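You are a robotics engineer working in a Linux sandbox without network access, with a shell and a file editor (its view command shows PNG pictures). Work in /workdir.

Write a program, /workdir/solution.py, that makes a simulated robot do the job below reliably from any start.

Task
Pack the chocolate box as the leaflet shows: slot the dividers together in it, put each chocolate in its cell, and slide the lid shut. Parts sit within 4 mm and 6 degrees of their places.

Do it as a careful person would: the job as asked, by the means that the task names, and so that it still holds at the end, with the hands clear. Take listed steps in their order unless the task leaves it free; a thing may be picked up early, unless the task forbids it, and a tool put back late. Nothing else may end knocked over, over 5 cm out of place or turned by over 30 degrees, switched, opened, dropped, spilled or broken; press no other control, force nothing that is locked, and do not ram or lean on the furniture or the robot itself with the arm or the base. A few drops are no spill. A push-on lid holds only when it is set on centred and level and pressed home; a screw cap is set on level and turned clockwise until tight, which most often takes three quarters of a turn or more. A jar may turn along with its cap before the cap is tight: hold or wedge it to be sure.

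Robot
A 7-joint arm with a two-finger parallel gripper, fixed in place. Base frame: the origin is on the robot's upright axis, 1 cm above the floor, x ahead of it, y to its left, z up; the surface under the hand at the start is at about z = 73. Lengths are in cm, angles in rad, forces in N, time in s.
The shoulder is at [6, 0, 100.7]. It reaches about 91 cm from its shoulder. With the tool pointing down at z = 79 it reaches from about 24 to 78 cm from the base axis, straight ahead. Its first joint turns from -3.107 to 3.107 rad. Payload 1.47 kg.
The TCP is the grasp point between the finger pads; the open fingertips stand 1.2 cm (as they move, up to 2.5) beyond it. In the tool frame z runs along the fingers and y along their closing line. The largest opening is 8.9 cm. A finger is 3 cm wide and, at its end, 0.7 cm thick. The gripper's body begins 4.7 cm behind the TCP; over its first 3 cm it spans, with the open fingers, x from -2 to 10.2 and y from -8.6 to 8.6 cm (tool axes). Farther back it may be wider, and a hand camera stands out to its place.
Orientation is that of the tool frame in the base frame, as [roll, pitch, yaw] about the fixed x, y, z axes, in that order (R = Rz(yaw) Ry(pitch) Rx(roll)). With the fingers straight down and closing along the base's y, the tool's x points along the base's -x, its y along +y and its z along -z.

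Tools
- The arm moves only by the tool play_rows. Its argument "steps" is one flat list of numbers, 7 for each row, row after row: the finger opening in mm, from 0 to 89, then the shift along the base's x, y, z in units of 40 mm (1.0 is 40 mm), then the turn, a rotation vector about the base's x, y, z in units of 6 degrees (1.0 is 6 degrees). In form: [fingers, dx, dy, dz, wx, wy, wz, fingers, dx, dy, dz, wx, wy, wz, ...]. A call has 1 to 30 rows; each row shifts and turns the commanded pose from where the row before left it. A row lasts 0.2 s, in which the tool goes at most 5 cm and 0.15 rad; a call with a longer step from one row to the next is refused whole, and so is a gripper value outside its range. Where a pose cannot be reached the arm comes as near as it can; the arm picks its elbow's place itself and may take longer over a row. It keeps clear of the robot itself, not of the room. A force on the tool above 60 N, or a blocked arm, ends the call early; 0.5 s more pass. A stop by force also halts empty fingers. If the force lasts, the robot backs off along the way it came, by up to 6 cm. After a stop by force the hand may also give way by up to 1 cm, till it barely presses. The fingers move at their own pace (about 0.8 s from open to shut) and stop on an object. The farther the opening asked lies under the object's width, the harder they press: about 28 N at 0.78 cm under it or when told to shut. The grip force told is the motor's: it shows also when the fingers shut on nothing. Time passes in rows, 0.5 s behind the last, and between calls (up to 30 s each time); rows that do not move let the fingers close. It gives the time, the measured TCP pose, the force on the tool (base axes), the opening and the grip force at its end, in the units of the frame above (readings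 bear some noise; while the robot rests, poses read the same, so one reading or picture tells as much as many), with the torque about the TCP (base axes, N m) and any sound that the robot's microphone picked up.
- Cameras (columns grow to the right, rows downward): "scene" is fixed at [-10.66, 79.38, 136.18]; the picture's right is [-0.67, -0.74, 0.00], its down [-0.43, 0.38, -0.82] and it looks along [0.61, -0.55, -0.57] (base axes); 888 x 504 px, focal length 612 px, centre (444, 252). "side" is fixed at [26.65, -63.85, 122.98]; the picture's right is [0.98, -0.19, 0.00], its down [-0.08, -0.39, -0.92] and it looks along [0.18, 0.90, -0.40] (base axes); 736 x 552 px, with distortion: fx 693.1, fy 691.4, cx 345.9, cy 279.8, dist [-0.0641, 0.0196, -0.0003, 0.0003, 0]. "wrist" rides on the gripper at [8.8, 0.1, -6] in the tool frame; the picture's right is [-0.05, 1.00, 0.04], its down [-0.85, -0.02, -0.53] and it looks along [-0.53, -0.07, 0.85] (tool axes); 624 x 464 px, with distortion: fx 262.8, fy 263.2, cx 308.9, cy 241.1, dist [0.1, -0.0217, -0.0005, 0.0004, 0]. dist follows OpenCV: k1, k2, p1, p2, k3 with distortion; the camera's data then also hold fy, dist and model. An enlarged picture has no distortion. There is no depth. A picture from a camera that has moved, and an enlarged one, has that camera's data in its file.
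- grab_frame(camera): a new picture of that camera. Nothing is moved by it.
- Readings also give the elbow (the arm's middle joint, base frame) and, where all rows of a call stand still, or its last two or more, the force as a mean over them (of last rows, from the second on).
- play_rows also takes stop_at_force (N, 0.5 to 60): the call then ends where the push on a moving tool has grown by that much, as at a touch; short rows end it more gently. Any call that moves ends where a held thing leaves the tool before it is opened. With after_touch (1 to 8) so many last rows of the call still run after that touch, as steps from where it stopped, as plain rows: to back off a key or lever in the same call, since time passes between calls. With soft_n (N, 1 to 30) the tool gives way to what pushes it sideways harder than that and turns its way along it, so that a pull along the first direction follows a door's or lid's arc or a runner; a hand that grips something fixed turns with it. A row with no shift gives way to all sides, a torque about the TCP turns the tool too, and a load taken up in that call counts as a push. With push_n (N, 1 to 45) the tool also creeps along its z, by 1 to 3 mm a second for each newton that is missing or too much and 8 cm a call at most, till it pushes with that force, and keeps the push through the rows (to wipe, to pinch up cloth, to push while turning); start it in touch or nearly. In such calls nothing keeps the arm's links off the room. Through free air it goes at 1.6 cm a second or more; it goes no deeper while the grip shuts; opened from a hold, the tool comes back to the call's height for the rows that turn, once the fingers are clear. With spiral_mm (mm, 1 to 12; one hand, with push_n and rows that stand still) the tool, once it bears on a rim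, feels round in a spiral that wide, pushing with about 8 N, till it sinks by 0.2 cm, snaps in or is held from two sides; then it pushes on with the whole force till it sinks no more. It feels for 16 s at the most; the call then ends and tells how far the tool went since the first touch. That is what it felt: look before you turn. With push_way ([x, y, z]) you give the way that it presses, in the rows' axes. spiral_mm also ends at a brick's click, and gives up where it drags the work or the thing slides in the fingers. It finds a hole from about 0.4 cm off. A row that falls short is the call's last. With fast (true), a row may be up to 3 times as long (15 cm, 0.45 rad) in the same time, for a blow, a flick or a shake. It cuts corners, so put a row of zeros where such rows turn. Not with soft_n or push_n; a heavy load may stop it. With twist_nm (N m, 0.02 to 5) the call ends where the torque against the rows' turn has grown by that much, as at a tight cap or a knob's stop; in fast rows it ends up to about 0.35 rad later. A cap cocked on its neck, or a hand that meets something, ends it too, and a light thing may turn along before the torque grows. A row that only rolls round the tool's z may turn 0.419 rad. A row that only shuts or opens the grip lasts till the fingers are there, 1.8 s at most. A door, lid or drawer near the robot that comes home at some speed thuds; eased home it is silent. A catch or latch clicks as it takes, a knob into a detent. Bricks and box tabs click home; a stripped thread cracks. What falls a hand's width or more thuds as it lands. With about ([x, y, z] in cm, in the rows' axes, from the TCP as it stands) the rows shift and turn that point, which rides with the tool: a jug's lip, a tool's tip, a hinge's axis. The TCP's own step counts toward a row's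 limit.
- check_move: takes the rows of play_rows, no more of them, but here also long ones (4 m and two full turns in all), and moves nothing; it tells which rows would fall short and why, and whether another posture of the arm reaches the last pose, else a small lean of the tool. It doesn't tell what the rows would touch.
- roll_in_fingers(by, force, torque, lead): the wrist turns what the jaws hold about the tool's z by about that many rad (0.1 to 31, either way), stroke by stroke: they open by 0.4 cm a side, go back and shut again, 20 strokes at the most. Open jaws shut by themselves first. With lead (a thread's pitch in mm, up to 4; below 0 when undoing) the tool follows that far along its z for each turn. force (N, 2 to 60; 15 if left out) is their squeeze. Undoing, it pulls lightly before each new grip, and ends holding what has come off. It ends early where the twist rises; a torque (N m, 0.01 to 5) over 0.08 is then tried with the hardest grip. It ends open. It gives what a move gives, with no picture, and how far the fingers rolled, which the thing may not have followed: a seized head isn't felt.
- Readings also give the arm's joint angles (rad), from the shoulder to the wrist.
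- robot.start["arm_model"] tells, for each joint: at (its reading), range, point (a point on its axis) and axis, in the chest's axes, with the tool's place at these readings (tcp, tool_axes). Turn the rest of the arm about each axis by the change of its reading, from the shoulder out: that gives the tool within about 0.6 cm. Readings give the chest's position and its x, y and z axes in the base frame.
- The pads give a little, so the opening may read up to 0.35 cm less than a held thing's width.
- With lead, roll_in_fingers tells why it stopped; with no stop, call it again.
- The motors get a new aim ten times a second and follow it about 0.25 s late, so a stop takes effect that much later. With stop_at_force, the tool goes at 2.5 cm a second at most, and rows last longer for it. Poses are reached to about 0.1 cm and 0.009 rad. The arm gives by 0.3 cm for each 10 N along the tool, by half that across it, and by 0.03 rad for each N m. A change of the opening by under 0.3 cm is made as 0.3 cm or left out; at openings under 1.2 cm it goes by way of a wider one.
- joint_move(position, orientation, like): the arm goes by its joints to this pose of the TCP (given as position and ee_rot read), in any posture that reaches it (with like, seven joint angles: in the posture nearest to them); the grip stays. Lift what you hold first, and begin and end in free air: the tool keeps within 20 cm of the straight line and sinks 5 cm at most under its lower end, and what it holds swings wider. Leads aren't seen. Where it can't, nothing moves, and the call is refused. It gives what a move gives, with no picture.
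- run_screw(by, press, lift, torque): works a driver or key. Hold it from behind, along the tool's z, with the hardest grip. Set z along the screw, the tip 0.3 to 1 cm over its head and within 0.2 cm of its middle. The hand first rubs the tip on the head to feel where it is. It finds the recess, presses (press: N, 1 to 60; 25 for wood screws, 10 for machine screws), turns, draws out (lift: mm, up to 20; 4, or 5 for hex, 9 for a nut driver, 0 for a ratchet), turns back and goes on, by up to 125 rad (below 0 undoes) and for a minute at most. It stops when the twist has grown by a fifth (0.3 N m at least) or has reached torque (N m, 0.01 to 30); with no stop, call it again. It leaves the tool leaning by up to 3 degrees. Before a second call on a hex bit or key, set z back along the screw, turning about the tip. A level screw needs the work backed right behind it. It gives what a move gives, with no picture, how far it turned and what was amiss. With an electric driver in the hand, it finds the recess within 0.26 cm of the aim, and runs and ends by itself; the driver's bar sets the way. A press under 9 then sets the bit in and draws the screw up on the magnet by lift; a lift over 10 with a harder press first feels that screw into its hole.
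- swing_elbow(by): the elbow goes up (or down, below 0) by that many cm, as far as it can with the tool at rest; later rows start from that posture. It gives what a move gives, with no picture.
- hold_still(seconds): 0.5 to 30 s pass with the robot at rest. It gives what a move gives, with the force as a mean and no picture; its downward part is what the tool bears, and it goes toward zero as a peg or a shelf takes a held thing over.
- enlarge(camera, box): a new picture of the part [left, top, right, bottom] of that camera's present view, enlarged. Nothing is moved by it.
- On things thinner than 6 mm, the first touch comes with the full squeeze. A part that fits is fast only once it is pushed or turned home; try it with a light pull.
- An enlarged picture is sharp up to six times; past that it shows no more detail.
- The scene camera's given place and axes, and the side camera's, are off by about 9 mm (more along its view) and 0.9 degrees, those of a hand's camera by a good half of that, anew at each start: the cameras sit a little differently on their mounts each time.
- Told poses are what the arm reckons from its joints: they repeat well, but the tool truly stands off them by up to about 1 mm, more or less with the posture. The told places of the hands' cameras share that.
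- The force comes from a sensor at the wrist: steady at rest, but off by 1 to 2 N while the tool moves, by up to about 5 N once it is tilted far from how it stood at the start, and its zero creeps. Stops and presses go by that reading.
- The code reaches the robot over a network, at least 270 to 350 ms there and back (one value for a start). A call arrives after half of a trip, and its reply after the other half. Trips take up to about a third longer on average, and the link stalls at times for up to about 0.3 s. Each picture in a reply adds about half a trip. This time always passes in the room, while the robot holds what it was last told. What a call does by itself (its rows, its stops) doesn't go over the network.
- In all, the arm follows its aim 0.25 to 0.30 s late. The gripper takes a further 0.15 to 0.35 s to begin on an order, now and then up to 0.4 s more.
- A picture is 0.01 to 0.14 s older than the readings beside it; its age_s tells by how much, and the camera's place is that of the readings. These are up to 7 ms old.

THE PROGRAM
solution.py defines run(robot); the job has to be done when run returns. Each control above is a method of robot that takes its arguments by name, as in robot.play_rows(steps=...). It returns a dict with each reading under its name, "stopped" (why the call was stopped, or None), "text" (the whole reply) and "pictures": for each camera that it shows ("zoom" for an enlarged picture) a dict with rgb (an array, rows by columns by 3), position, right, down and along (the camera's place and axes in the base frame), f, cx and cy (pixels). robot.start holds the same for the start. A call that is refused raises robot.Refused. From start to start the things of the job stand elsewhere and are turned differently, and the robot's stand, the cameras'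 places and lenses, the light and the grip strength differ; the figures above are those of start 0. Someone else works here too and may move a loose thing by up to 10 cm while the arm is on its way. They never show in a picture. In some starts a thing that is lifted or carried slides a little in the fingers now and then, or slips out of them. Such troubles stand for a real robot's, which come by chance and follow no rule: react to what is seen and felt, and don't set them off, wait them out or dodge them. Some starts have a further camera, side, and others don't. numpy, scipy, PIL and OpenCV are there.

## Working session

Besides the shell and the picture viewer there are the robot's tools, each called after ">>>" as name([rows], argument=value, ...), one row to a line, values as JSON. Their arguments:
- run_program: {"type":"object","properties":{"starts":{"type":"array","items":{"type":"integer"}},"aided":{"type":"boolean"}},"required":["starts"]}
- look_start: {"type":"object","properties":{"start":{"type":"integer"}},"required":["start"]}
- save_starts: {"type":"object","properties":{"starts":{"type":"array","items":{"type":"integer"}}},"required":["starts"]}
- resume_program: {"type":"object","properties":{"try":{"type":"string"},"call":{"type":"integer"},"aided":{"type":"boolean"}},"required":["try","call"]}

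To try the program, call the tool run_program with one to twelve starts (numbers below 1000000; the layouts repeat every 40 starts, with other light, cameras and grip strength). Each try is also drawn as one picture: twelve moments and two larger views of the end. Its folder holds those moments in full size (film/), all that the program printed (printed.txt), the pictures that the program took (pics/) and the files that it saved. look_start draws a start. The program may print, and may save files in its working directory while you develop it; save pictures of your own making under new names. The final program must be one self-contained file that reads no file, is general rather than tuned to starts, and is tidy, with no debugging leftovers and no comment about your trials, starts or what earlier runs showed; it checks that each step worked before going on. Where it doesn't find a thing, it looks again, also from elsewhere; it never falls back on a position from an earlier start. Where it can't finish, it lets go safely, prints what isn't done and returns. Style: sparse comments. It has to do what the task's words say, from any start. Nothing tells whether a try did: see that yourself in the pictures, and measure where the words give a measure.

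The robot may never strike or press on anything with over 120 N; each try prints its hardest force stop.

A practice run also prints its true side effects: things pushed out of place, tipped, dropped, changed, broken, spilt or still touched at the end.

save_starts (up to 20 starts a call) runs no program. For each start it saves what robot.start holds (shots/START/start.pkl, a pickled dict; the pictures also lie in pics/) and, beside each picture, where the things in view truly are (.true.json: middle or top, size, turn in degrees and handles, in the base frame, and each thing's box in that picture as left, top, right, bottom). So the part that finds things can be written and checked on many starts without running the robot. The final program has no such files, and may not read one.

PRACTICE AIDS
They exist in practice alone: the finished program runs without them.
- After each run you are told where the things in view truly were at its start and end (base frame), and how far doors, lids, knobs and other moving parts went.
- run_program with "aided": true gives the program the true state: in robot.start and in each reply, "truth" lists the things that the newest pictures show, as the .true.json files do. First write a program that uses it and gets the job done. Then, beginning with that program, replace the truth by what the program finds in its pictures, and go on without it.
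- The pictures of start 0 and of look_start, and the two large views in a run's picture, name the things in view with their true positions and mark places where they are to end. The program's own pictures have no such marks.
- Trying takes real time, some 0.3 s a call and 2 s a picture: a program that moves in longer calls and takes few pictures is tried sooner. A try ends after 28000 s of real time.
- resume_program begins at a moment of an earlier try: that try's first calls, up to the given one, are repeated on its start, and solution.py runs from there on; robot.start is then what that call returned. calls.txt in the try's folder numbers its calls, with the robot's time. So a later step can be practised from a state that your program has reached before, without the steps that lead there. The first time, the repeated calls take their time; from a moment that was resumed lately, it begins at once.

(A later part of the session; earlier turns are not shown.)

>>> run_program(starts=[90,91,92,93,94,95,96,97,98,99,100,101], aided=true)

```text
start 90: the program ran to its end; ended at 1040 s after 574 calls; force stops 0; side effects: none; picture: runs/064_start90/film.png
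truly, at the start (base frame, cm): chocolate box middle [43.0, 45.2, 75.5], turned -83.0 degrees; long divider middle [16.7, 62.7, 74.6], turned 65.0 degrees; short divider middle [23.7, 60.6, 75.2], turned -86.0 degrees; short divider middle [27.5, 60.9, 75.2], turned -86.0 degrees; short divider middle [29.7, 61.7, 75.2], turned -87.0 degrees; dark chocolate truffle middle [47.6, 17.1, 75.1], turned 53.0 degrees; gold foil praline middle [57.1, 11.9, 75.3], turned -87.0 degrees; white chocolate praline middle [52.2, 13.6, 74.9], turned -174.0 degrees; red foil praline middle [62.0, 7.4, 75.0], turned 82.0 degrees; white chocolate praline middle [53.8, 19.0, 74.9], turned -136.0 degrees; red foil praline middle [64.8, 12.5, 75.0], turned -79.0 degrees; dark chocolate truffle middle [48.9, 22.4, 75.1], turned -119.0 degrees; gold foil praline middle [59.5, 16.6, 75.3], turned -23.0 degrees; sliding lid middle [69.5, 35.8, 75.4], turned -53.0 degrees; chocolate platter middle [55.4, 16.7, 73.5], turned -32.0 degrees
truly, at the end (base frame, cm): chocolate box middle [42.6, 54.5, 75.5], turned -84.0 degrees; long divider middle [42.6, 54.5, 75.1], turned 96.0 degrees; short divider middle [43.0, 50.0, 75.1], turned -174.0 degrees; short divider middle [42.6, 54.6, 75.1], turned -175.0 degrees; short divider middle [42.1, 59.1, 75.1], turned -174.0 degrees; dark chocolate truffle middle [40.5, 52.0, 75.0], turned 39.0 degrees; gold foil praline middle [44.7, 57.0, 75.1], turned -101.0 degrees; white chocolate praline middle [45.1, 52.4, 74.7], turned 179.0 degrees; red foil praline middle [40.2, 56.6, 74.8], turned 77.0 degrees; white chocolate praline middle [39.7, 61.1, 74.7], turned 173.0 degrees; red foil praline middle [45.4, 47.8, 74.8], turned 46.0 degrees;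 dark chocolate truffle middle [44.2, 61.5, 75.0], turned -46.0 degrees; gold foil praline middle [41.2, 47.6, 75.1], turned 15.0 degrees; sliding lid middle [42.7, 54.2, 77.9], turned -84.0 degrees; divider block middle [25.6, 60.7, 74.0], turned 4.0 degrees; chocolate box leaflet middle [56.1, 68.0, 85.8], turned -52.0 degrees
1 troubles; The box is packed and its lid is shut.

start 91: the program ran to its end; ended at 792 s after 416 calls; force stops 0; side effects: none; picture: runs/064_start91/film.png
truly, at the start (base frame, cm): chocolate box middle [51.6, 42.6, 75.8], turned 84.0 degrees; long divider middle [31.5, 61.6, 75.5], turned 17.0 degrees; short divider middle [35.7, 59.5, 75.5], turned -166.0 degrees; short divider middle [34.1, 56.7, 75.5], turned -160.0 degrees; short divider middle [34.3, 54.5, 75.5], turned -154.0 degrees; dark chocolate truffle middle [62.7, 4.0, 75.4], turned -128.0 degrees; gold foil praline middle [68.9, 8.6, 75.5], turned 134.0 degrees; white chocolate praline middle [57.4, 15.5, 75.1], turned -69.0 degrees; red foil praline middle [54.0, 17.9, 75.2], turned 32.0 degrees; white chocolate praline middle [58.7, 9.7, 75.1], turned 34.0 degrees; red foil praline middle [60.0, 19.2, 75.2], turned -155.0 degrees; dark chocolate truffle middle [56.8, 23.7, 75.4], turned -129.0 degrees; gold foil praline middle [63.5, 14.1, 75.5], turned -86.0 degrees; sliding lid middle [77.1, 19.2, 75.8], turned 137.0 degrees; chocolate platter middle [60.5, 14.5, 73.8], turned -58.0 degrees
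truly, at the end (base frame, cm): chocolate box middle [52.5, 42.3, 75.8], turned 144.0 degrees; long divider middle [52.5, 42.3, 75.4], turned 144.0 degrees; short divider middle [48.9, 44.9, 75.4], turned -126.0 degrees; short divider middle [56.1, 39.7, 75.4], turned -126.0 degrees; short divider middle [52.5, 42.2, 75.4], turned -126.0 degrees; dark chocolate truffle middle [56.5, 36.6, 75.3], turned -31.0 degrees; gold foil praline middle [48.4, 48.0, 75.4], turned -146.0 degrees; white chocolate praline middle [59.2, 40.2, 75.0], turned -70.0 degrees; red foil praline middle [55.6, 42.9, 75.1], turned 97.0 degrees; white chocolate praline middle [49.3, 41.8, 75.0], turned 73.0 degrees; red foil praline middle [45.7, 44.4, 75.1], turned -176.0 degrees; dark chocolate truffle middle [51.9, 45.4, 75.3], turned -102.0 degrees; gold foil praline middle [52.9, 39.2, 75.4], turned -57.0 degrees; sliding lid middle [52.2, 42.5, 78.1], turned 144.0 degrees; divider block middle [33.5, 58.4, 74.3], turned -70.0 degrees; chocolate platter middle [60.5, 14.5, 73.8], turned -58.0 degrees
0 troubles; The box is packed and its lid is shut.

start 92: the program ran to its end; ended at 901 s after 444 calls; force stops 0; side effects: none; picture: runs/064_start92/film.png
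truly, at the start (base frame, cm): chocolate box middle [25.8, 52.6, 76.0], turned -154.0 degrees; long divider middle [3.8, 73.1, 75.7], turned 84.0 degrees; short divider middle [8.9, 70.7, 75.7], turned -90.0 degrees; short divider middle [10.9, 70.5, 75.7], turned -86.0 degrees; short divider middle [16.3, 70.7, 75.7], turned -90.0 degrees; dark chocolate truffle middle [38.8, 32.3, 75.6], turned 152.0 degrees; gold foil praline middle [33.7, 41.0, 75.7], turned -23.0 degrees; white chocolate praline middle [34.6, 35.3, 75.3], turned 32.0 degrees; red foil praline middle [40.8, 39.0, 75.4], turned -176.0 degrees; white chocolate praline middle [39.6, 26.7, 75.3], turned 139.0 degrees; red foil praline middle [44.8, 26.7, 75.4], turned -55.0 degrees; dark chocolate truffle middle [38.4, 43.7, 75.6], turned -70.0 degrees; gold foil praline middle [43.2, 31.6, 75.7], turned 31.0 degrees; sliding lid middle [56.3, 41.8, 75.8], turned -54.0 degrees; chocolate platter middle [40.0, 33.9, 74.0], turned -60.0 degrees
truly, at the end (base frame, cm): chocolate box middle [29.6, 54.8, 76.0], turned -153.0 degrees; long divider middle [29.6, 54.8, 75.6], turned 27.0 degrees; short divider middle [25.7, 52.8, 75.6], turned -63.0 degrees; short divider middle [29.6, 54.8, 75.6], turned -63.0 degrees; short divider middle [33.6, 56.9, 75.6], turned -63.0 degrees; dark chocolate truffle middle [26.7, 55.7, 75.5], turned -129.0 degrees; gold foil praline middle [32.8, 53.8, 75.6], turned 69.0 degrees; white chocolate praline middle [28.6, 51.7, 75.2], turned 108.0 degrees; red foil praline middle [24.7, 49.7, 75.3], turned -142.0 degrees; white chocolate praline middle [34.6, 60.0, 75.2], turned 169.0 degrees; red foil praline middle [30.4, 57.9, 75.3], turned 37.0 degrees; dark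 chocolate truffle middle [36.6, 55.8, 75.5], turned 27.0 degrees; gold foil praline middle [22.7, 53.8, 75.6], turned -22.0 degrees; sliding lid middle [29.3, 54.7, 78.3], turned -153.0 degrees; chocolate platter middle [40.0, 33.9, 74.0], turned -60.0 degrees; divider block middle [10.7, 70.7, 74.5], turned 0.0 degrees
2 troubles; The box is packed and its lid is shut.

start 93: the program ran to its end; ended at 818 s after 419 calls; force stops 0; side effects: none; picture: runs/064_start93/film.png
truly, at the start (base frame, cm): chocolate box middle [39.0, 36.2, 76.8], turned -149.0 degrees; long divider middle [10.4, 65.2, 76.4], turned 79.0 degrees; short divider middle [16.9, 60.0, 76.4], turned -102.0 degrees; short divider middle [19.5, 62.1, 76.4], turned -95.0 degrees; short divider middle [24.2, 60.0, 76.4], turned -94.0 degrees; dark chocolate truffle middle [68.8, 19.4, 76.3], turned -6.0 degrees; gold foil praline middle [62.0, 20.3, 76.5], turned 13.0 degrees; white chocolate praline middle [50.7, 20.8, 76.1], turned -145.0 degrees; red foil praline middle [56.4, 29.5, 76.2], turned 153.0 degrees; white chocolate praline middle [65.9, 26.6, 76.1], turned -103.0 degrees; red foil praline middle [58.1, 22.8, 76.2], turned -152.0 degrees; dark chocolate truffle middle [49.8, 28.1, 76.3], turned -54.0 degrees; gold foil praline middle [62.1, 29.1, 76.5], turned -99.0 degrees; sliding lid middle [44.8, 11.3, 76.6], turned 149.0 degrees; lid rest middle [43.4, 11.6, 75.1], turned -42.0 degrees; chocolate platter middle [60.0, 25.0, 74.8], turned -5.0 degrees
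truly, at the end (base frame, cm): chocolate box middle [40.1, 38.1, 76.8], turned -170.0 degrees; long divider middle [40.1, 38.1, 76.3], turned 10.0 degrees; short divider middle [40.1, 38.1, 76.3], turned -80.0 degrees; short divider middle [44.5, 38.8, 76.3], turned -80.0 degrees; short divider middle [35.6, 37.3, 76.3], turned -80.0 degrees; dark chocolate truffle middle [47.1, 36.9, 76.2], turned 122.0 degrees; gold foil praline middle [42.7, 36.1, 76.4], turned -70.0 degrees; white chocolate praline middle [38.3, 35.4, 76.0], turned -83.0 degrees; red foil praline middle [33.8, 34.7, 76.1], turned 176.0 degrees; white chocolate praline middle [46.5, 41.6, 76.0], turned -81.0 degrees; red foil praline middle [42.0, 40.8, 76.1], turned -78.0 degrees; dark chocolate truffle middle [37.5, 40.0, 76.2], turned 17.0 degrees; gold foil praline middle [33.0, 39.2, 76.4], turned 41.0 degrees; sliding lid middle [39.7, 38.0, 79.1], turned -170.0 degrees; lid rest middle [43.5, 11.5, 75.1], turned -42.0 degrees; chocolate platter middle [60.0, 25.0, 74.8], turned -5.0 degrees
0 troubles; The box is packed and its lid is shut.

start 94: the program ran to its end; ended at 863 s after 438 calls; force stops 0; side effects: none; picture: runs/064_start94/film.png
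truly, at the start (base frame, cm): chocolate box middle [28.4, 43.4, 75.8], turned -91.0 degrees; long divider middle [12.2, 65.9, 75.5], turned 34.0 degrees; short divider middle [15.1, 61.6, 75.5], turned -145.0 degrees; short divider middle [17.1, 58.8, 75.5], turned -145.0 degrees; short divider middle [19.1, 55.9, 75.5], turned -145.0 degrees; dark chocolate truffle middle [51.1, 38.8, 75.4], turned -58.0 degrees; gold foil praline middle [64.3, 37.7, 75.6], turned 64.0 degrees; white chocolate praline middle [64.2, 42.1, 75.2], turned -60.0 degrees; red foil praline middle [69.7, 38.0, 75.3], turned -139.0 degrees; white chocolate praline middle [56.8, 45.1, 75.2], turned 116.0 degrees; red foil praline middle [67.1, 45.6, 75.3], turned -68.0 degrees; dark chocolate truffle middle [52.4, 46.2, 75.4], turned 169.0 degrees; gold foil praline middle [56.1, 37.9, 75.6], turned -144.0 degrees; sliding lid middle [42.6, 25.9, 75.8], turned 19.0 degrees; lid rest middle [45.1, 26.6, 74.3], turned -8.0 degrees
truly, at the end (base frame, cm): chocolate box middle [28.4, 45.5, 75.8], turned -81.0 degrees; long divider middle [28.4, 45.4, 75.4], turned 99.0 degrees; short divider middle [28.5, 45.5, 75.4], turned -171.0 degrees; short divider middle [29.1, 41.2, 75.4], turned -171.0 degrees; short divider middle [27.8, 49.7, 75.4], turned -171.0 degrees; dark chocolate truffle middle [26.7, 43.1, 75.3], turned -98.0 degrees; gold foil praline middle [27.1, 38.9, 75.5], turned -155.0 degrees; white chocolate praline middle [25.3, 51.4, 75.1], turned 53.0 degrees; red foil praline middle [31.6, 39.5, 75.2], turned 150.0 degrees; white chocolate praline middle [31.0, 43.7, 75.1], turned 82.0 degrees; red foil praline middle [26.1, 47.3, 75.2], turned -90.0 degrees; dark chocolate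 truffle middle [29.5, 52.0, 75.3], turned 177.0 degrees; gold foil praline middle [30.3, 47.8, 75.5], turned -169.0 degrees; sliding lid middle [28.5, 45.1, 78.0], turned -81.0 degrees; divider block middle [16.1, 60.2, 74.3], turned -55.0 degrees; lid rest middle [45.1, 26.6, 74.3], turned -8.0 degrees
1 troubles; The box is packed and its lid is shut.

start 95: the program ran to its end; ended at 2772 s after 1179 calls; force stops 0; side effects: cb red0 broken; cb cream1 broken; picture: runs/064_start95/film.png
truly, at the start (base frame, cm): chocolate box middle [33.6, 43.7, 77.1], turned 29.0 degrees; long divider middle [7.1, 65.1, 76.8], turned 49.0 degrees; short divider middle [11.6, 61.6, 76.8], turned -140.0 degrees; short divider middle [14.0, 58.7, 76.8], turned -140.0 degrees; short divider middle [16.4, 55.9, 76.8], turned 40.0 degrees; dark chocolate truffle middle [46.7, 17.0, 76.7], turned -19.0 degrees; gold foil praline middle [46.7, 7.1, 76.8], turned 120.0 degrees; white chocolate praline middle [42.0, 14.8, 76.4], turned -155.0 degrees; red foil praline middle [50.0, 4.4, 76.5], turned -175.0 degrees; white chocolate praline middle [39.9, 20.3, 76.4], turned 165.0 degrees; red foil praline middle [54.4, 4.7, 76.5], turned -16.0 degrees; dark chocolate truffle middle [45.9, 21.4, 76.7], turned 79.0 degrees; gold foil praline middle [51.6, 14.2, 76.8], turned 133.0 degrees; sliding lid middle [50.5, 33.5, 77.0], turned -12.0 degrees; divider block middle [12.8, 60.1, 75.5], turned -50.0 degrees
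truly, at the end (base frame, cm): chocolate box middle [31.4, 47.8, 77.1], turned -30.0 degrees; long divider middle [31.4, 47.8, 76.7], turned -30.0 degrees; short divider middle [31.3, 47.8, 76.7], turned -120.0 degrees; short divider middle [35.2, 45.6, 76.7], turned -120.0 degrees; short divider middle [27.5, 50.0, 76.7], turned 60.0 degrees; dark chocolate truffle middle [26.7, 53.1, 76.6], turned 35.0 degrees; gold foil praline middle [36.1, 42.5, 76.7], turned -146.0 degrees; white chocolate praline middle [42.0, 14.8, 76.4], turned -155.0 degrees; red foil praline middle [50.0, 4.4, 76.5], turned 164.0 degrees; white chocolate praline middle [34.5, 48.8, 76.3], turned -161.0 degrees; red foil praline middle [38.2, 46.4, 76.4], turned 128.0 degrees; dark chocolate truffle middle [32.1, 44.8, 76.6], turned 105.0 degrees; gold foil praline middle [30.6, 50.9, 76.7], turned 173.0 degrees; sliding lid middle [50.5, 33.5, 77.0], turned -12.0 degrees; divider block middle [12.9, 60.1, 75.5], turned -50.0 degrees; lid rest middle [52.4, 33.6, 75.4], turned -61.0 degrees
10 troubles; Not done from this step on. Chocolate 7 (red): it did not work after several attempts.

start 96: the program ran to its end; ended at 1145 s after 540 calls; force stops 0; side effects: none; picture: runs/064_start96/film.png
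truly, at the start (base frame, cm): chocolate box middle [35.7, 37.2, 75.7], turned 19.0 degrees; long divider middle [19.4, 60.4, 75.4], turned 13.0 degrees; short divider middle [18.6, 58.7, 75.4], turned -165.0 degrees; short divider middle [19.5, 55.2, 75.4], turned -165.0 degrees; short divider middle [20.0, 49.8, 75.4], turned -173.0 degrees; dark chocolate truffle middle [52.9, 7.0, 75.3], turned -33.0 degrees; gold foil praline middle [46.8, 10.1, 75.5], turned -31.0 degrees; white chocolate praline middle [56.9, 2.0, 75.1], turned -92.0 degrees; red foil praline middle [44.0, 16.7, 75.2], turned 134.0 degrees; white chocolate praline middle [54.2, 10.9, 75.1], turned -165.0 degrees; red foil praline middle [61.9, 6.7, 75.2], turned 60.0 degrees; dark chocolate truffle middle [49.1, 18.4, 75.3], turned -166.0 degrees; gold foil praline middle [52.1, 14.5, 75.5], turned 42.0 degrees; sliding lid middle [69.3, 19.1, 75.4], turned -160.0 degrees; chocolate platter middle [51.9, 11.0, 73.8], turned -43.0 degrees; lid rest middle [69.2, 17.8, 74.1], turned -64.0 degrees
truly, at the end (base frame, cm): chocolate box middle [34.1, 38.5, 75.7], turned -22.0 degrees; long divider middle [34.1, 38.5, 75.3], turned -22.0 degrees; short divider middle [30.1, 40.1, 75.3], turned -112.0 degrees; short divider middle [38.2, 36.8, 75.3], turned 68.0 degrees; short divider middle [34.1, 38.4, 75.3], turned 68.0 degrees; dark chocolate truffle middle [35.3, 35.6, 75.2], turned -28.0 degrees; gold foil praline middle [32.9, 41.4, 75.3], turned 24.0 degrees; white chocolate praline middle [36.8, 39.8, 74.9], turned -25.0 degrees; red foil praline middle [41.2, 38.1, 75.0], turned 131.0 degrees; white chocolate praline middle [27.2, 38.9, 74.9], turned -157.0 degrees; red foil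 praline middle [31.2, 37.1, 75.0], turned 130.0 degrees; dark chocolate truffle middle [28.9, 43.0, 75.2], turned -67.0 degrees; gold foil praline middle [39.4, 33.9, 75.3], turned -3.0 degrees; sliding lid middle [34.5, 38.4, 78.0], turned -22.0 degrees; chocolate platter middle [51.9, 11.0, 73.8], turned -43.0 degrees; chocolate box leaflet middle [72.1, 46.2, 87.2], turned -48.0 degrees
3 troubles; The box is packed and its lid is shut.

start 97: the program ran to its end; ended at 2680 s after 928 calls; force stops 0; side effects: none; picture: runs/064_start97/film.png
truly, at the start (base frame, cm): chocolate box middle [54.6, 20.7, 75.5], turned -142.0 degrees; long divider middle [39.4, 57.5, 75.1], turned 10.0 degrees; short divider middle [41.3, 52.6, 75.1], turned -179.0 degrees; short divider middle [41.4, 49.1, 75.1], turned -179.0 degrees; short divider middle [41.4, 45.6, 75.1], turned -179.0 degrees; dark chocolate truffle middle [66.8, -9.1, 75.1], turned -87.0 degrees; gold foil praline middle [69.2, -1.2, 75.2], turned -65.0 degrees; white chocolate praline middle [70.1, -13.6, 74.9], turned -101.0 degrees; red foil praline middle [65.6, 3.5, 75.0], turned 29.0 degrees; white chocolate praline middle [61.4, 0.9, 74.9], turned 83.0 degrees; red foil praline middle [63.5, -14.6, 75.0], turned -143.0 degrees; dark chocolate truffle middle [61.2, -9.5, 75.1], turned -41.0 degrees; gold foil praline middle [62.6, -4.0, 75.2], turned -174.0 degrees; sliding lid middle [49.5, -6.7, 75.1], turned -168.0 degrees; divider block middle [41.4, 50.9, 74.0], turned -89.0 degrees
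truly, at the end (base frame, cm): chocolate box middle [54.5, 20.1, 75.5], turned -121.0 degrees; long divider middle [54.5, 20.1, 75.0], turned 59.0 degrees; short divider middle [54.5, 20.2, 75.0], turned -31.0 degrees; short divider middle [51.5, 15.3, 76.5], turned 150.0 degrees; short divider middle [52.3, 16.5, 75.0], turned 149.0 degrees; dark chocolate truffle middle [66.8, -9.1, 75.1], turned -87.0 degrees; gold foil praline middle [69.2, -1.2, 75.2], turned -65.0 degrees; white chocolate praline middle [70.1, -13.6, 74.9], turned -101.0 degrees; red foil praline middle [65.6, 3.5, 75.0], turned 29.0 degrees; white chocolate praline middle [61.4, 0.9, 74.9], turned 83.0 degrees; red foil praline middle [63.5, -14.6, 75.0], turned -143.0 degrees; dark chocolate truffle middle [61.2, -9.5, 75.1], turned -41.0 degrees; gold foil praline middle [62.6, -4.0, 75.2], turned -174.0 degrees; sliding lid middle [49.5, -6.7, 75.1], turned -168.0 degrees; lid rest middle [49.1, -4.9, 73.9], turned 102.0 degrees; chocolate box leaflet middle [79.0, 39.4, 86.0], turned -75.0 degrees
10 troubles; Not done from this step on. Short divider 3: it did not work after several attempts.

start 98: the program ran to its end; ended at 821 s after 434 calls; force stops 0; side effects: none; picture: runs/064_start98/film.png
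truly, at the start (base frame, cm): chocolate box middle [38.6, 44.5, 75.4], turned 113.0 degrees; long divider middle [13.7, 53.7, 75.1], turned 37.0 degrees; short divider middle [13.6, 52.5, 75.1], turned -139.0 degrees; short divider middle [15.2, 49.7, 75.1], turned -135.0 degrees; short divider middle [17.6, 47.6, 75.1], turned -142.0 degrees; dark chocolate truffle middle [43.4, 4.0, 75.0], turned 96.0 degrees; gold foil praline middle [49.0, 3.9, 75.2], turned 78.0 degrees; white chocolate praline middle [38.8, 13.1, 74.8], turned 37.0 degrees; red foil praline middle [33.4, 18.0, 74.9], turned -176.0 degrees; white chocolate praline middle [39.9, 21.9, 74.8], turned 27.0 degrees; red foil praline middle [41.7, 18.2, 74.9], turned 116.0 degrees; dark chocolate truffle middle [41.1, 8.9, 75.0], turned -28.0 degrees; gold foil praline middle [45.1, 11.2, 75.2], turned -22.0 degrees; sliding lid middle [57.7, 28.0, 75.0], turned -57.0 degrees; chocolate platter middle [41.7, 12.5, 73.5], turned -66.0 degrees; lid rest middle [64.5, 29.2, 73.8], turned -70.0 degrees
truly, at the end (base frame, cm): chocolate box middle [39.6, 43.6, 75.4], turned 143.0 degrees; long divider middle [39.6, 43.6, 75.0], turned 143.0 degrees; short divider middle [43.1, 41.1, 75.0], turned -126.0 degrees; short divider middle [36.1, 46.2, 75.0], turned -127.0 degrees; short divider middle [39.6, 43.7, 75.0], turned -127.0 degrees; dark chocolate truffle middle [43.4, 37.9, 74.9], turned -161.0 degrees; gold foil praline middle [40.0, 40.6, 75.1], turned 117.0 degrees; white chocolate praline middle [46.2, 41.5, 74.7], turned 32.0 degrees; red foil praline middle [42.6, 44.2, 74.8], turned -157.0 degrees; white chocolate praline middle [36.6, 43.1, 74.7], turned 61.0 degrees; red foil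 praline middle [33.2, 45.9, 74.8], turned 144.0 degrees; dark chocolate truffle middle [39.1, 46.6, 74.9], turned 44.0 degrees; gold foil praline middle [35.8, 49.3, 75.1], turned 48.0 degrees; sliding lid middle [39.4, 43.9, 77.6], turned 143.0 degrees; divider block middle [14.9, 49.8, 73.9], turned -49.0 degrees; chocolate box leaflet middle [52.9, 68.2, 87.6], turned -42.0 degrees
0 troubles; The box is packed and its lid is shut.

start 99: the program ran to its end; ended at 783 s after 398 calls; force stops 0; side effects: none; picture: runs/064_start99/film.png
truly, at the start (base frame, cm): chocolate box middle [25.7, 38.3, 76.7], turned 179.0 degrees; long divider middle [3.2, 58.9, 76.3], turned 52.0 degrees; short divider middle [4.1, 56.6, 76.3], turned -130.0 degrees; short divider middle [8.9, 54.4, 76.3], turned -134.0 degrees; short divider middle [9.7, 52.0, 76.3], turned -130.0 degrees; dark chocolate truffle middle [55.6, 19.5, 76.3], turned -20.0 degrees; gold foil praline middle [52.1, 16.7, 76.4], turned -89.0 degrees; white chocolate praline middle [42.8, 25.0, 76.0], turned -17.0 degrees; red foil praline middle [46.7, 20.5, 76.1], turned -105.0 degrees; white chocolate praline middle [50.0, 28.4, 76.0], turned 0.0 degrees; red foil praline middle [51.3, 22.9, 76.1], turned 175.0 degrees; dark chocolate truffle middle [41.4, 32.4, 76.3], turned 11.0 degrees; gold foil praline middle [46.2, 35.6, 76.4], turned -140.0 degrees; sliding lid middle [60.6, 42.2, 76.6], turned -29.0 degrees; divider block middle [5.5, 55.4, 75.2], turned -40.0 degrees; chocolate box leaflet middle [37.8, 70.4, 88.3], turned -30.0 degrees
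truly, at the end (base frame, cm): chocolate box middle [26.9, 38.6, 76.7], turned 180.0 degrees; long divider middle [26.9, 38.6, 76.2], turned 180.0 degrees; short divider middle [22.5, 38.7, 76.3], turned -90.0 degrees; short divider middle [31.3, 38.6, 76.3], turned -90.0 degrees; short divider middle [26.9, 38.6, 76.3], turned -90.0 degrees; dark chocolate truffle middle [24.7, 40.8, 76.2], turned 49.0 degrees; gold foil praline middle [20.4, 41.0, 76.3], turned 19.0 degrees; white chocolate praline middle [33.4, 40.9, 75.9], turned 10.0 degrees; red foil praline middle [29.0, 40.9, 76.0], turned -50.0 degrees; white chocolate praline middle [24.6, 36.5, 75.9], turned 50.0 degrees; red foil praline middle [20.3, 36.4, 76.0], turned -174.0 degrees; dark chocolate truffle middle [33.4, 36.4, 76.2], turned 93.0 degrees; gold foil praline middle [29.1, 36.4, 76.3], turned -85.0 degrees; sliding lid middle [26.5, 38.7, 78.9], turned 180.0 degrees; divider block middle [5.5, 55.5, 75.2], turned -40.0 degrees; chocolate platter middle [48.2, 26.0, 74.7], turned -56.0 degrees
0 troubles; The box is packed and its lid is shut.

start 100: the program ran to its end; ended at 908 s after 449 calls; force stops 0; side effects: none; picture: runs/064_start100/film.png
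truly, at the start (base frame, cm): chocolate box middle [42.2, 43.8, 76.8], turned -69.0 degrees; long divider middle [28.6, 71.3, 76.5], turned 10.0 degrees; short divider middle [29.0, 65.6, 76.5], turned -163.0 degrees; short divider middle [30.1, 62.0, 76.5], turned -163.0 degrees; short divider middle [31.2, 58.5, 76.5], turned 17.0 degrees; dark chocolate truffle middle [52.0, 28.0, 76.4], turned -108.0 degrees; gold foil praline middle [62.5, 28.7, 76.6], turned 167.0 degrees; white chocolate praline middle [57.1, 26.2, 76.2], turned 132.0 degrees; red foil praline middle [66.2, 13.2, 76.3], turned 33.0 degrees; white chocolate praline middle [60.9, 21.1, 76.2], turned -44.0 degrees; red foil praline middle [68.8, 20.6, 76.3], turned -136.0 degrees; dark chocolate truffle middle [56.8, 30.9, 76.4], turned 170.0 degrees; gold foil praline middle [64.0, 24.2, 76.6], turned 99.0 degrees; sliding lid middle [81.2, 36.5, 76.7], turned 0.0 degrees; chocolate platter middle [61.7, 23.8, 74.8], turned -44.0 degrees
truly, at the end (base frame, cm): chocolate box middle [41.9, 45.0, 76.8], turned -70.0 degrees; long divider middle [41.9, 45.0, 76.4], turned 110.0 degrees; short divider middle [40.3, 49.2, 76.4], turned -160.0 degrees; short divider middle [43.5, 40.8, 76.4], turned -160.0 degrees; short divider middle [41.9, 45.0, 76.4], turned 20.0 degrees; dark chocolate truffle middle [41.8, 52.2, 76.3], turned -87.0 degrees; gold foil praline middle [43.3, 48.0, 76.4], turned 115.0 degrees; white chocolate praline middle [37.4, 50.6, 76.0], turned 92.0 degrees; red foil praline middle [46.4, 39.5, 76.1], turned 173.0 degrees; white chocolate praline middle [45.0, 43.7, 76.0], turned -45.0 degrees; red foil praline middle [39.1, 46.3, 76.1], turned -117.0 degrees;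 dark chocolate truffle middle [40.5, 42.1, 76.3], turned 124.0 degrees; gold foil praline middle [42.1, 38.0, 76.4], turned 149.0 degrees; sliding lid middle [42.0, 44.7, 79.1], turned -70.0 degrees; chocolate platter middle [59.8, 22.1, 74.8], turned -41.0 degrees; divider block middle [29.6, 63.7, 75.2], turned -72.0 degrees
2 troubles; The box is packed and its lid is shut.

start 101: the program ran to its end; ended at 775 s after 413 calls; force stops 0; side effects: none; picture: runs/064_start101/film.png
truly, at the start (base frame, cm): chocolate box middle [26.5, 44.7, 76.4], turned 34.0 degrees; long divider middle [7.8, 70.0, 76.1], turned 53.0 degrees; short divider middle [8.3, 69.3, 76.1], turned -123.0 degrees; short divider middle [10.7, 67.4, 76.1], turned -125.0 degrees; short divider middle [15.3, 63.7, 76.1], turned 56.0 degrees; dark chocolate truffle middle [53.5, 24.3, 76.0], turned 52.0 degrees; gold foil praline middle [48.8, 22.8, 76.2], turned -76.0 degrees; white chocolate praline middle [44.0, 24.6, 75.8], turned -76.0 degrees; red foil praline middle [52.4, 15.6, 75.9], turned -48.0 degrees; white chocolate praline middle [50.0, 30.9, 75.8], turned -43.0 degrees; red foil praline middle [56.1, 21.1, 75.9], turned -67.0 degrees; dark chocolate truffle middle [44.5, 35.9, 76.0], turned 79.0 degrees; gold foil praline middle [41.5, 31.8, 76.2], turned -4.0 degrees; sliding lid middle [60.9, 34.4, 76.4], turned 6.0 degrees; divider block middle [10.8, 66.8, 74.9], turned -34.0 degrees
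truly, at the end (base frame, cm): chocolate box middle [25.6, 45.3, 76.4], turned -26.0 degrees; long divider middle [25.6, 45.3, 76.0], turned -26.0 degrees; short divider middle [21.6, 47.3, 76.0], turned -115.0 degrees; short divider middle [29.6, 43.4, 76.0], turned -116.0 degrees; short divider middle [25.6, 45.3, 76.0], turned 64.0 degrees; dark chocolate truffle middle [26.6, 42.4, 75.9], turned 143.0 degrees; gold foil praline middle [24.6, 48.4, 76.0], turned -48.0 degrees; white chocolate praline middle [28.5, 46.3, 75.6], turned -48.0 degrees; red foil praline middle [32.6, 44.5, 75.7], turned -48.0 degrees; white chocolate praline middle [18.8, 46.3, 75.6], turned -50.0 degrees; red foil praline middle [22.7, 44.1, 75.7], turned -35.0 degrees; dark chocolate truffle middle [20.5, 50.3, 75.9], turned 149.0 degrees; gold foil praline middle [30.5, 40.3, 76.0], turned 63.0 degrees; sliding lid middle [25.9, 45.1, 78.7], turned -26.0 degrees; chocolate platter middle [49.2, 26.2, 74.5], turned -48.0 degrees; chocolate box leaflet middle [52.4, 64.6, 86.6], turned -45.0 degrees
0 troubles; The box is packed and its lid is shut.
```

```bash
cd /workdir && cat runs/064_start95/printed.txt | head -40; echo; cat runs/064_start97/printed.txt | head -40; cat dev/r.sh; cd dev; OMP_NUM_THREADS=1 OPENBLAS_NUM_THREADS=1 python judge.py 064 2>&1 | tail -40
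```

```text
10 troubles; Not done from this step on. Chocolate 7 (red): it did not work after several attempts.

10 troubles; Not done from this step on. Short divider 3: it did not work after several attempts.
awk -v a=$2 -v b=$3 '{n=substr($1,2)+0; if (n>=a && n<=b) print}' /workdir/runs/$1/notes.txt | grep -v -E " at \[|aligned|${4:-zzzz}" | cut -c1-150
     #327 dragged [-10.80 -5.24 -0.000] [3.10 0.60 4.00] None
     #340 !! The lid: the fingers did not get hold of the part.
     #351 dragged [-10.79 -5.24 -0.000] [2.50 0.000 3.70] None
     #363 !! The lid: the fingers did not get hold of the part.
     #374 dragged [-10.79 -5.25 -0.000] [1.70 0.000 1.80] None
064_start101 OK  div 0.07/0 choc 0.27/0 lid 0.06/0
064_start90 OK  div 0.11/1 choc 0.30/0 lid 0.10/0
     #2 !! unwind [2.59 -1.70 -0.41 1.88 -1.46 2.67 -3.06]
     #59 blocked [-0.012 0.013 3.16] [-0.90 -0.70 8.80]
     #75 blocked [0.06 0.03 3.23] [-1.20 -2.30 14.60]
     #76 !! The long divider: the arm was held up.
     #111 blocked [-0.05 0.03 3.12] [-0.10 0.10 3.00]
064_start91 OK  div 0.11/0 choc 0.16/0 lid 0.05/0
     #225 !! unwind [2.79 -0.71 -2.41 1.67 -0.56 0.98 0.32]
064_start92 OK  div 0.09/0 choc 0.19/0 lid 0.05/0
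     #70 !! Short divider 1: the part slipped out of the fingers.
     #85 !! Short divider 1: the part slipped out of the fingers.
064_start93 OK  div 0.12/0 choc 0.14/0 lid 0.10/0
     #2 !! unwind [2.43 -1.77 -0.46 1.91 -1.55 2.64 -3.06]
064_start94 OK  div 0.11/0 choc 0.21/0 lid 0.12/0
     #163 blocked [-0.06 0.10 3.92] [0.000 0.10 0.60]
     #214 !! Chocolate 2 (white): the fingers did not get hold of the part.
064_start95 BAD div 0.11/0 choc 10.05/0 lid 23.67/18
     #276 !! Chocolate 5 (gold): the fingers did not get hold of the part.
     #342 !! Chocolate 7 (red): the part slipped out of the fingers.
     #422 !! unwind [-0.04 0.82 2.40 2.03 -0.72 1.42 0.56]
     #472 !! unwind [2.97 -0.17 -0.76 1.75 -0.15 1.13 0.09]
     #478 !! unwind [2.88 -0.06 -0.82 1.95 -0.18 0.84 0.12]
064_start96 OK  div 0.13/0 choc 0.23/0 lid 0.11/0
     #84 !! Short divider 1: the part slipped out of the fingers.
     #137 !! Short divider 2: the part slipped out of the fingers.
     #188 !! Short divider 3: the part slipped out of the fingers.
064_start97 BAD div 4.16/0 choc 33.97/0 lid 27.11/47
     #97 !! Short divider 1: the part slipped out of the fingers.
     #255 !! Short divider 3: no such divider is to be seen.
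     #334 !! Short divider 3: no such divider is to be seen.
     #359 !! unwind [3.06 -0.90 -1.64 1.70 -1.03 1.34 0.44]
     #382 !! unwind [1.62 -0.28 -2.00 2.12 -0.97 0.65 0.80]
064_start98 OK  div 0.11/0 choc 0.21/0 lid 0.13/0
064_start99 OK  div 0.11/0 choc 0.21/0 lid 0.14/0
```

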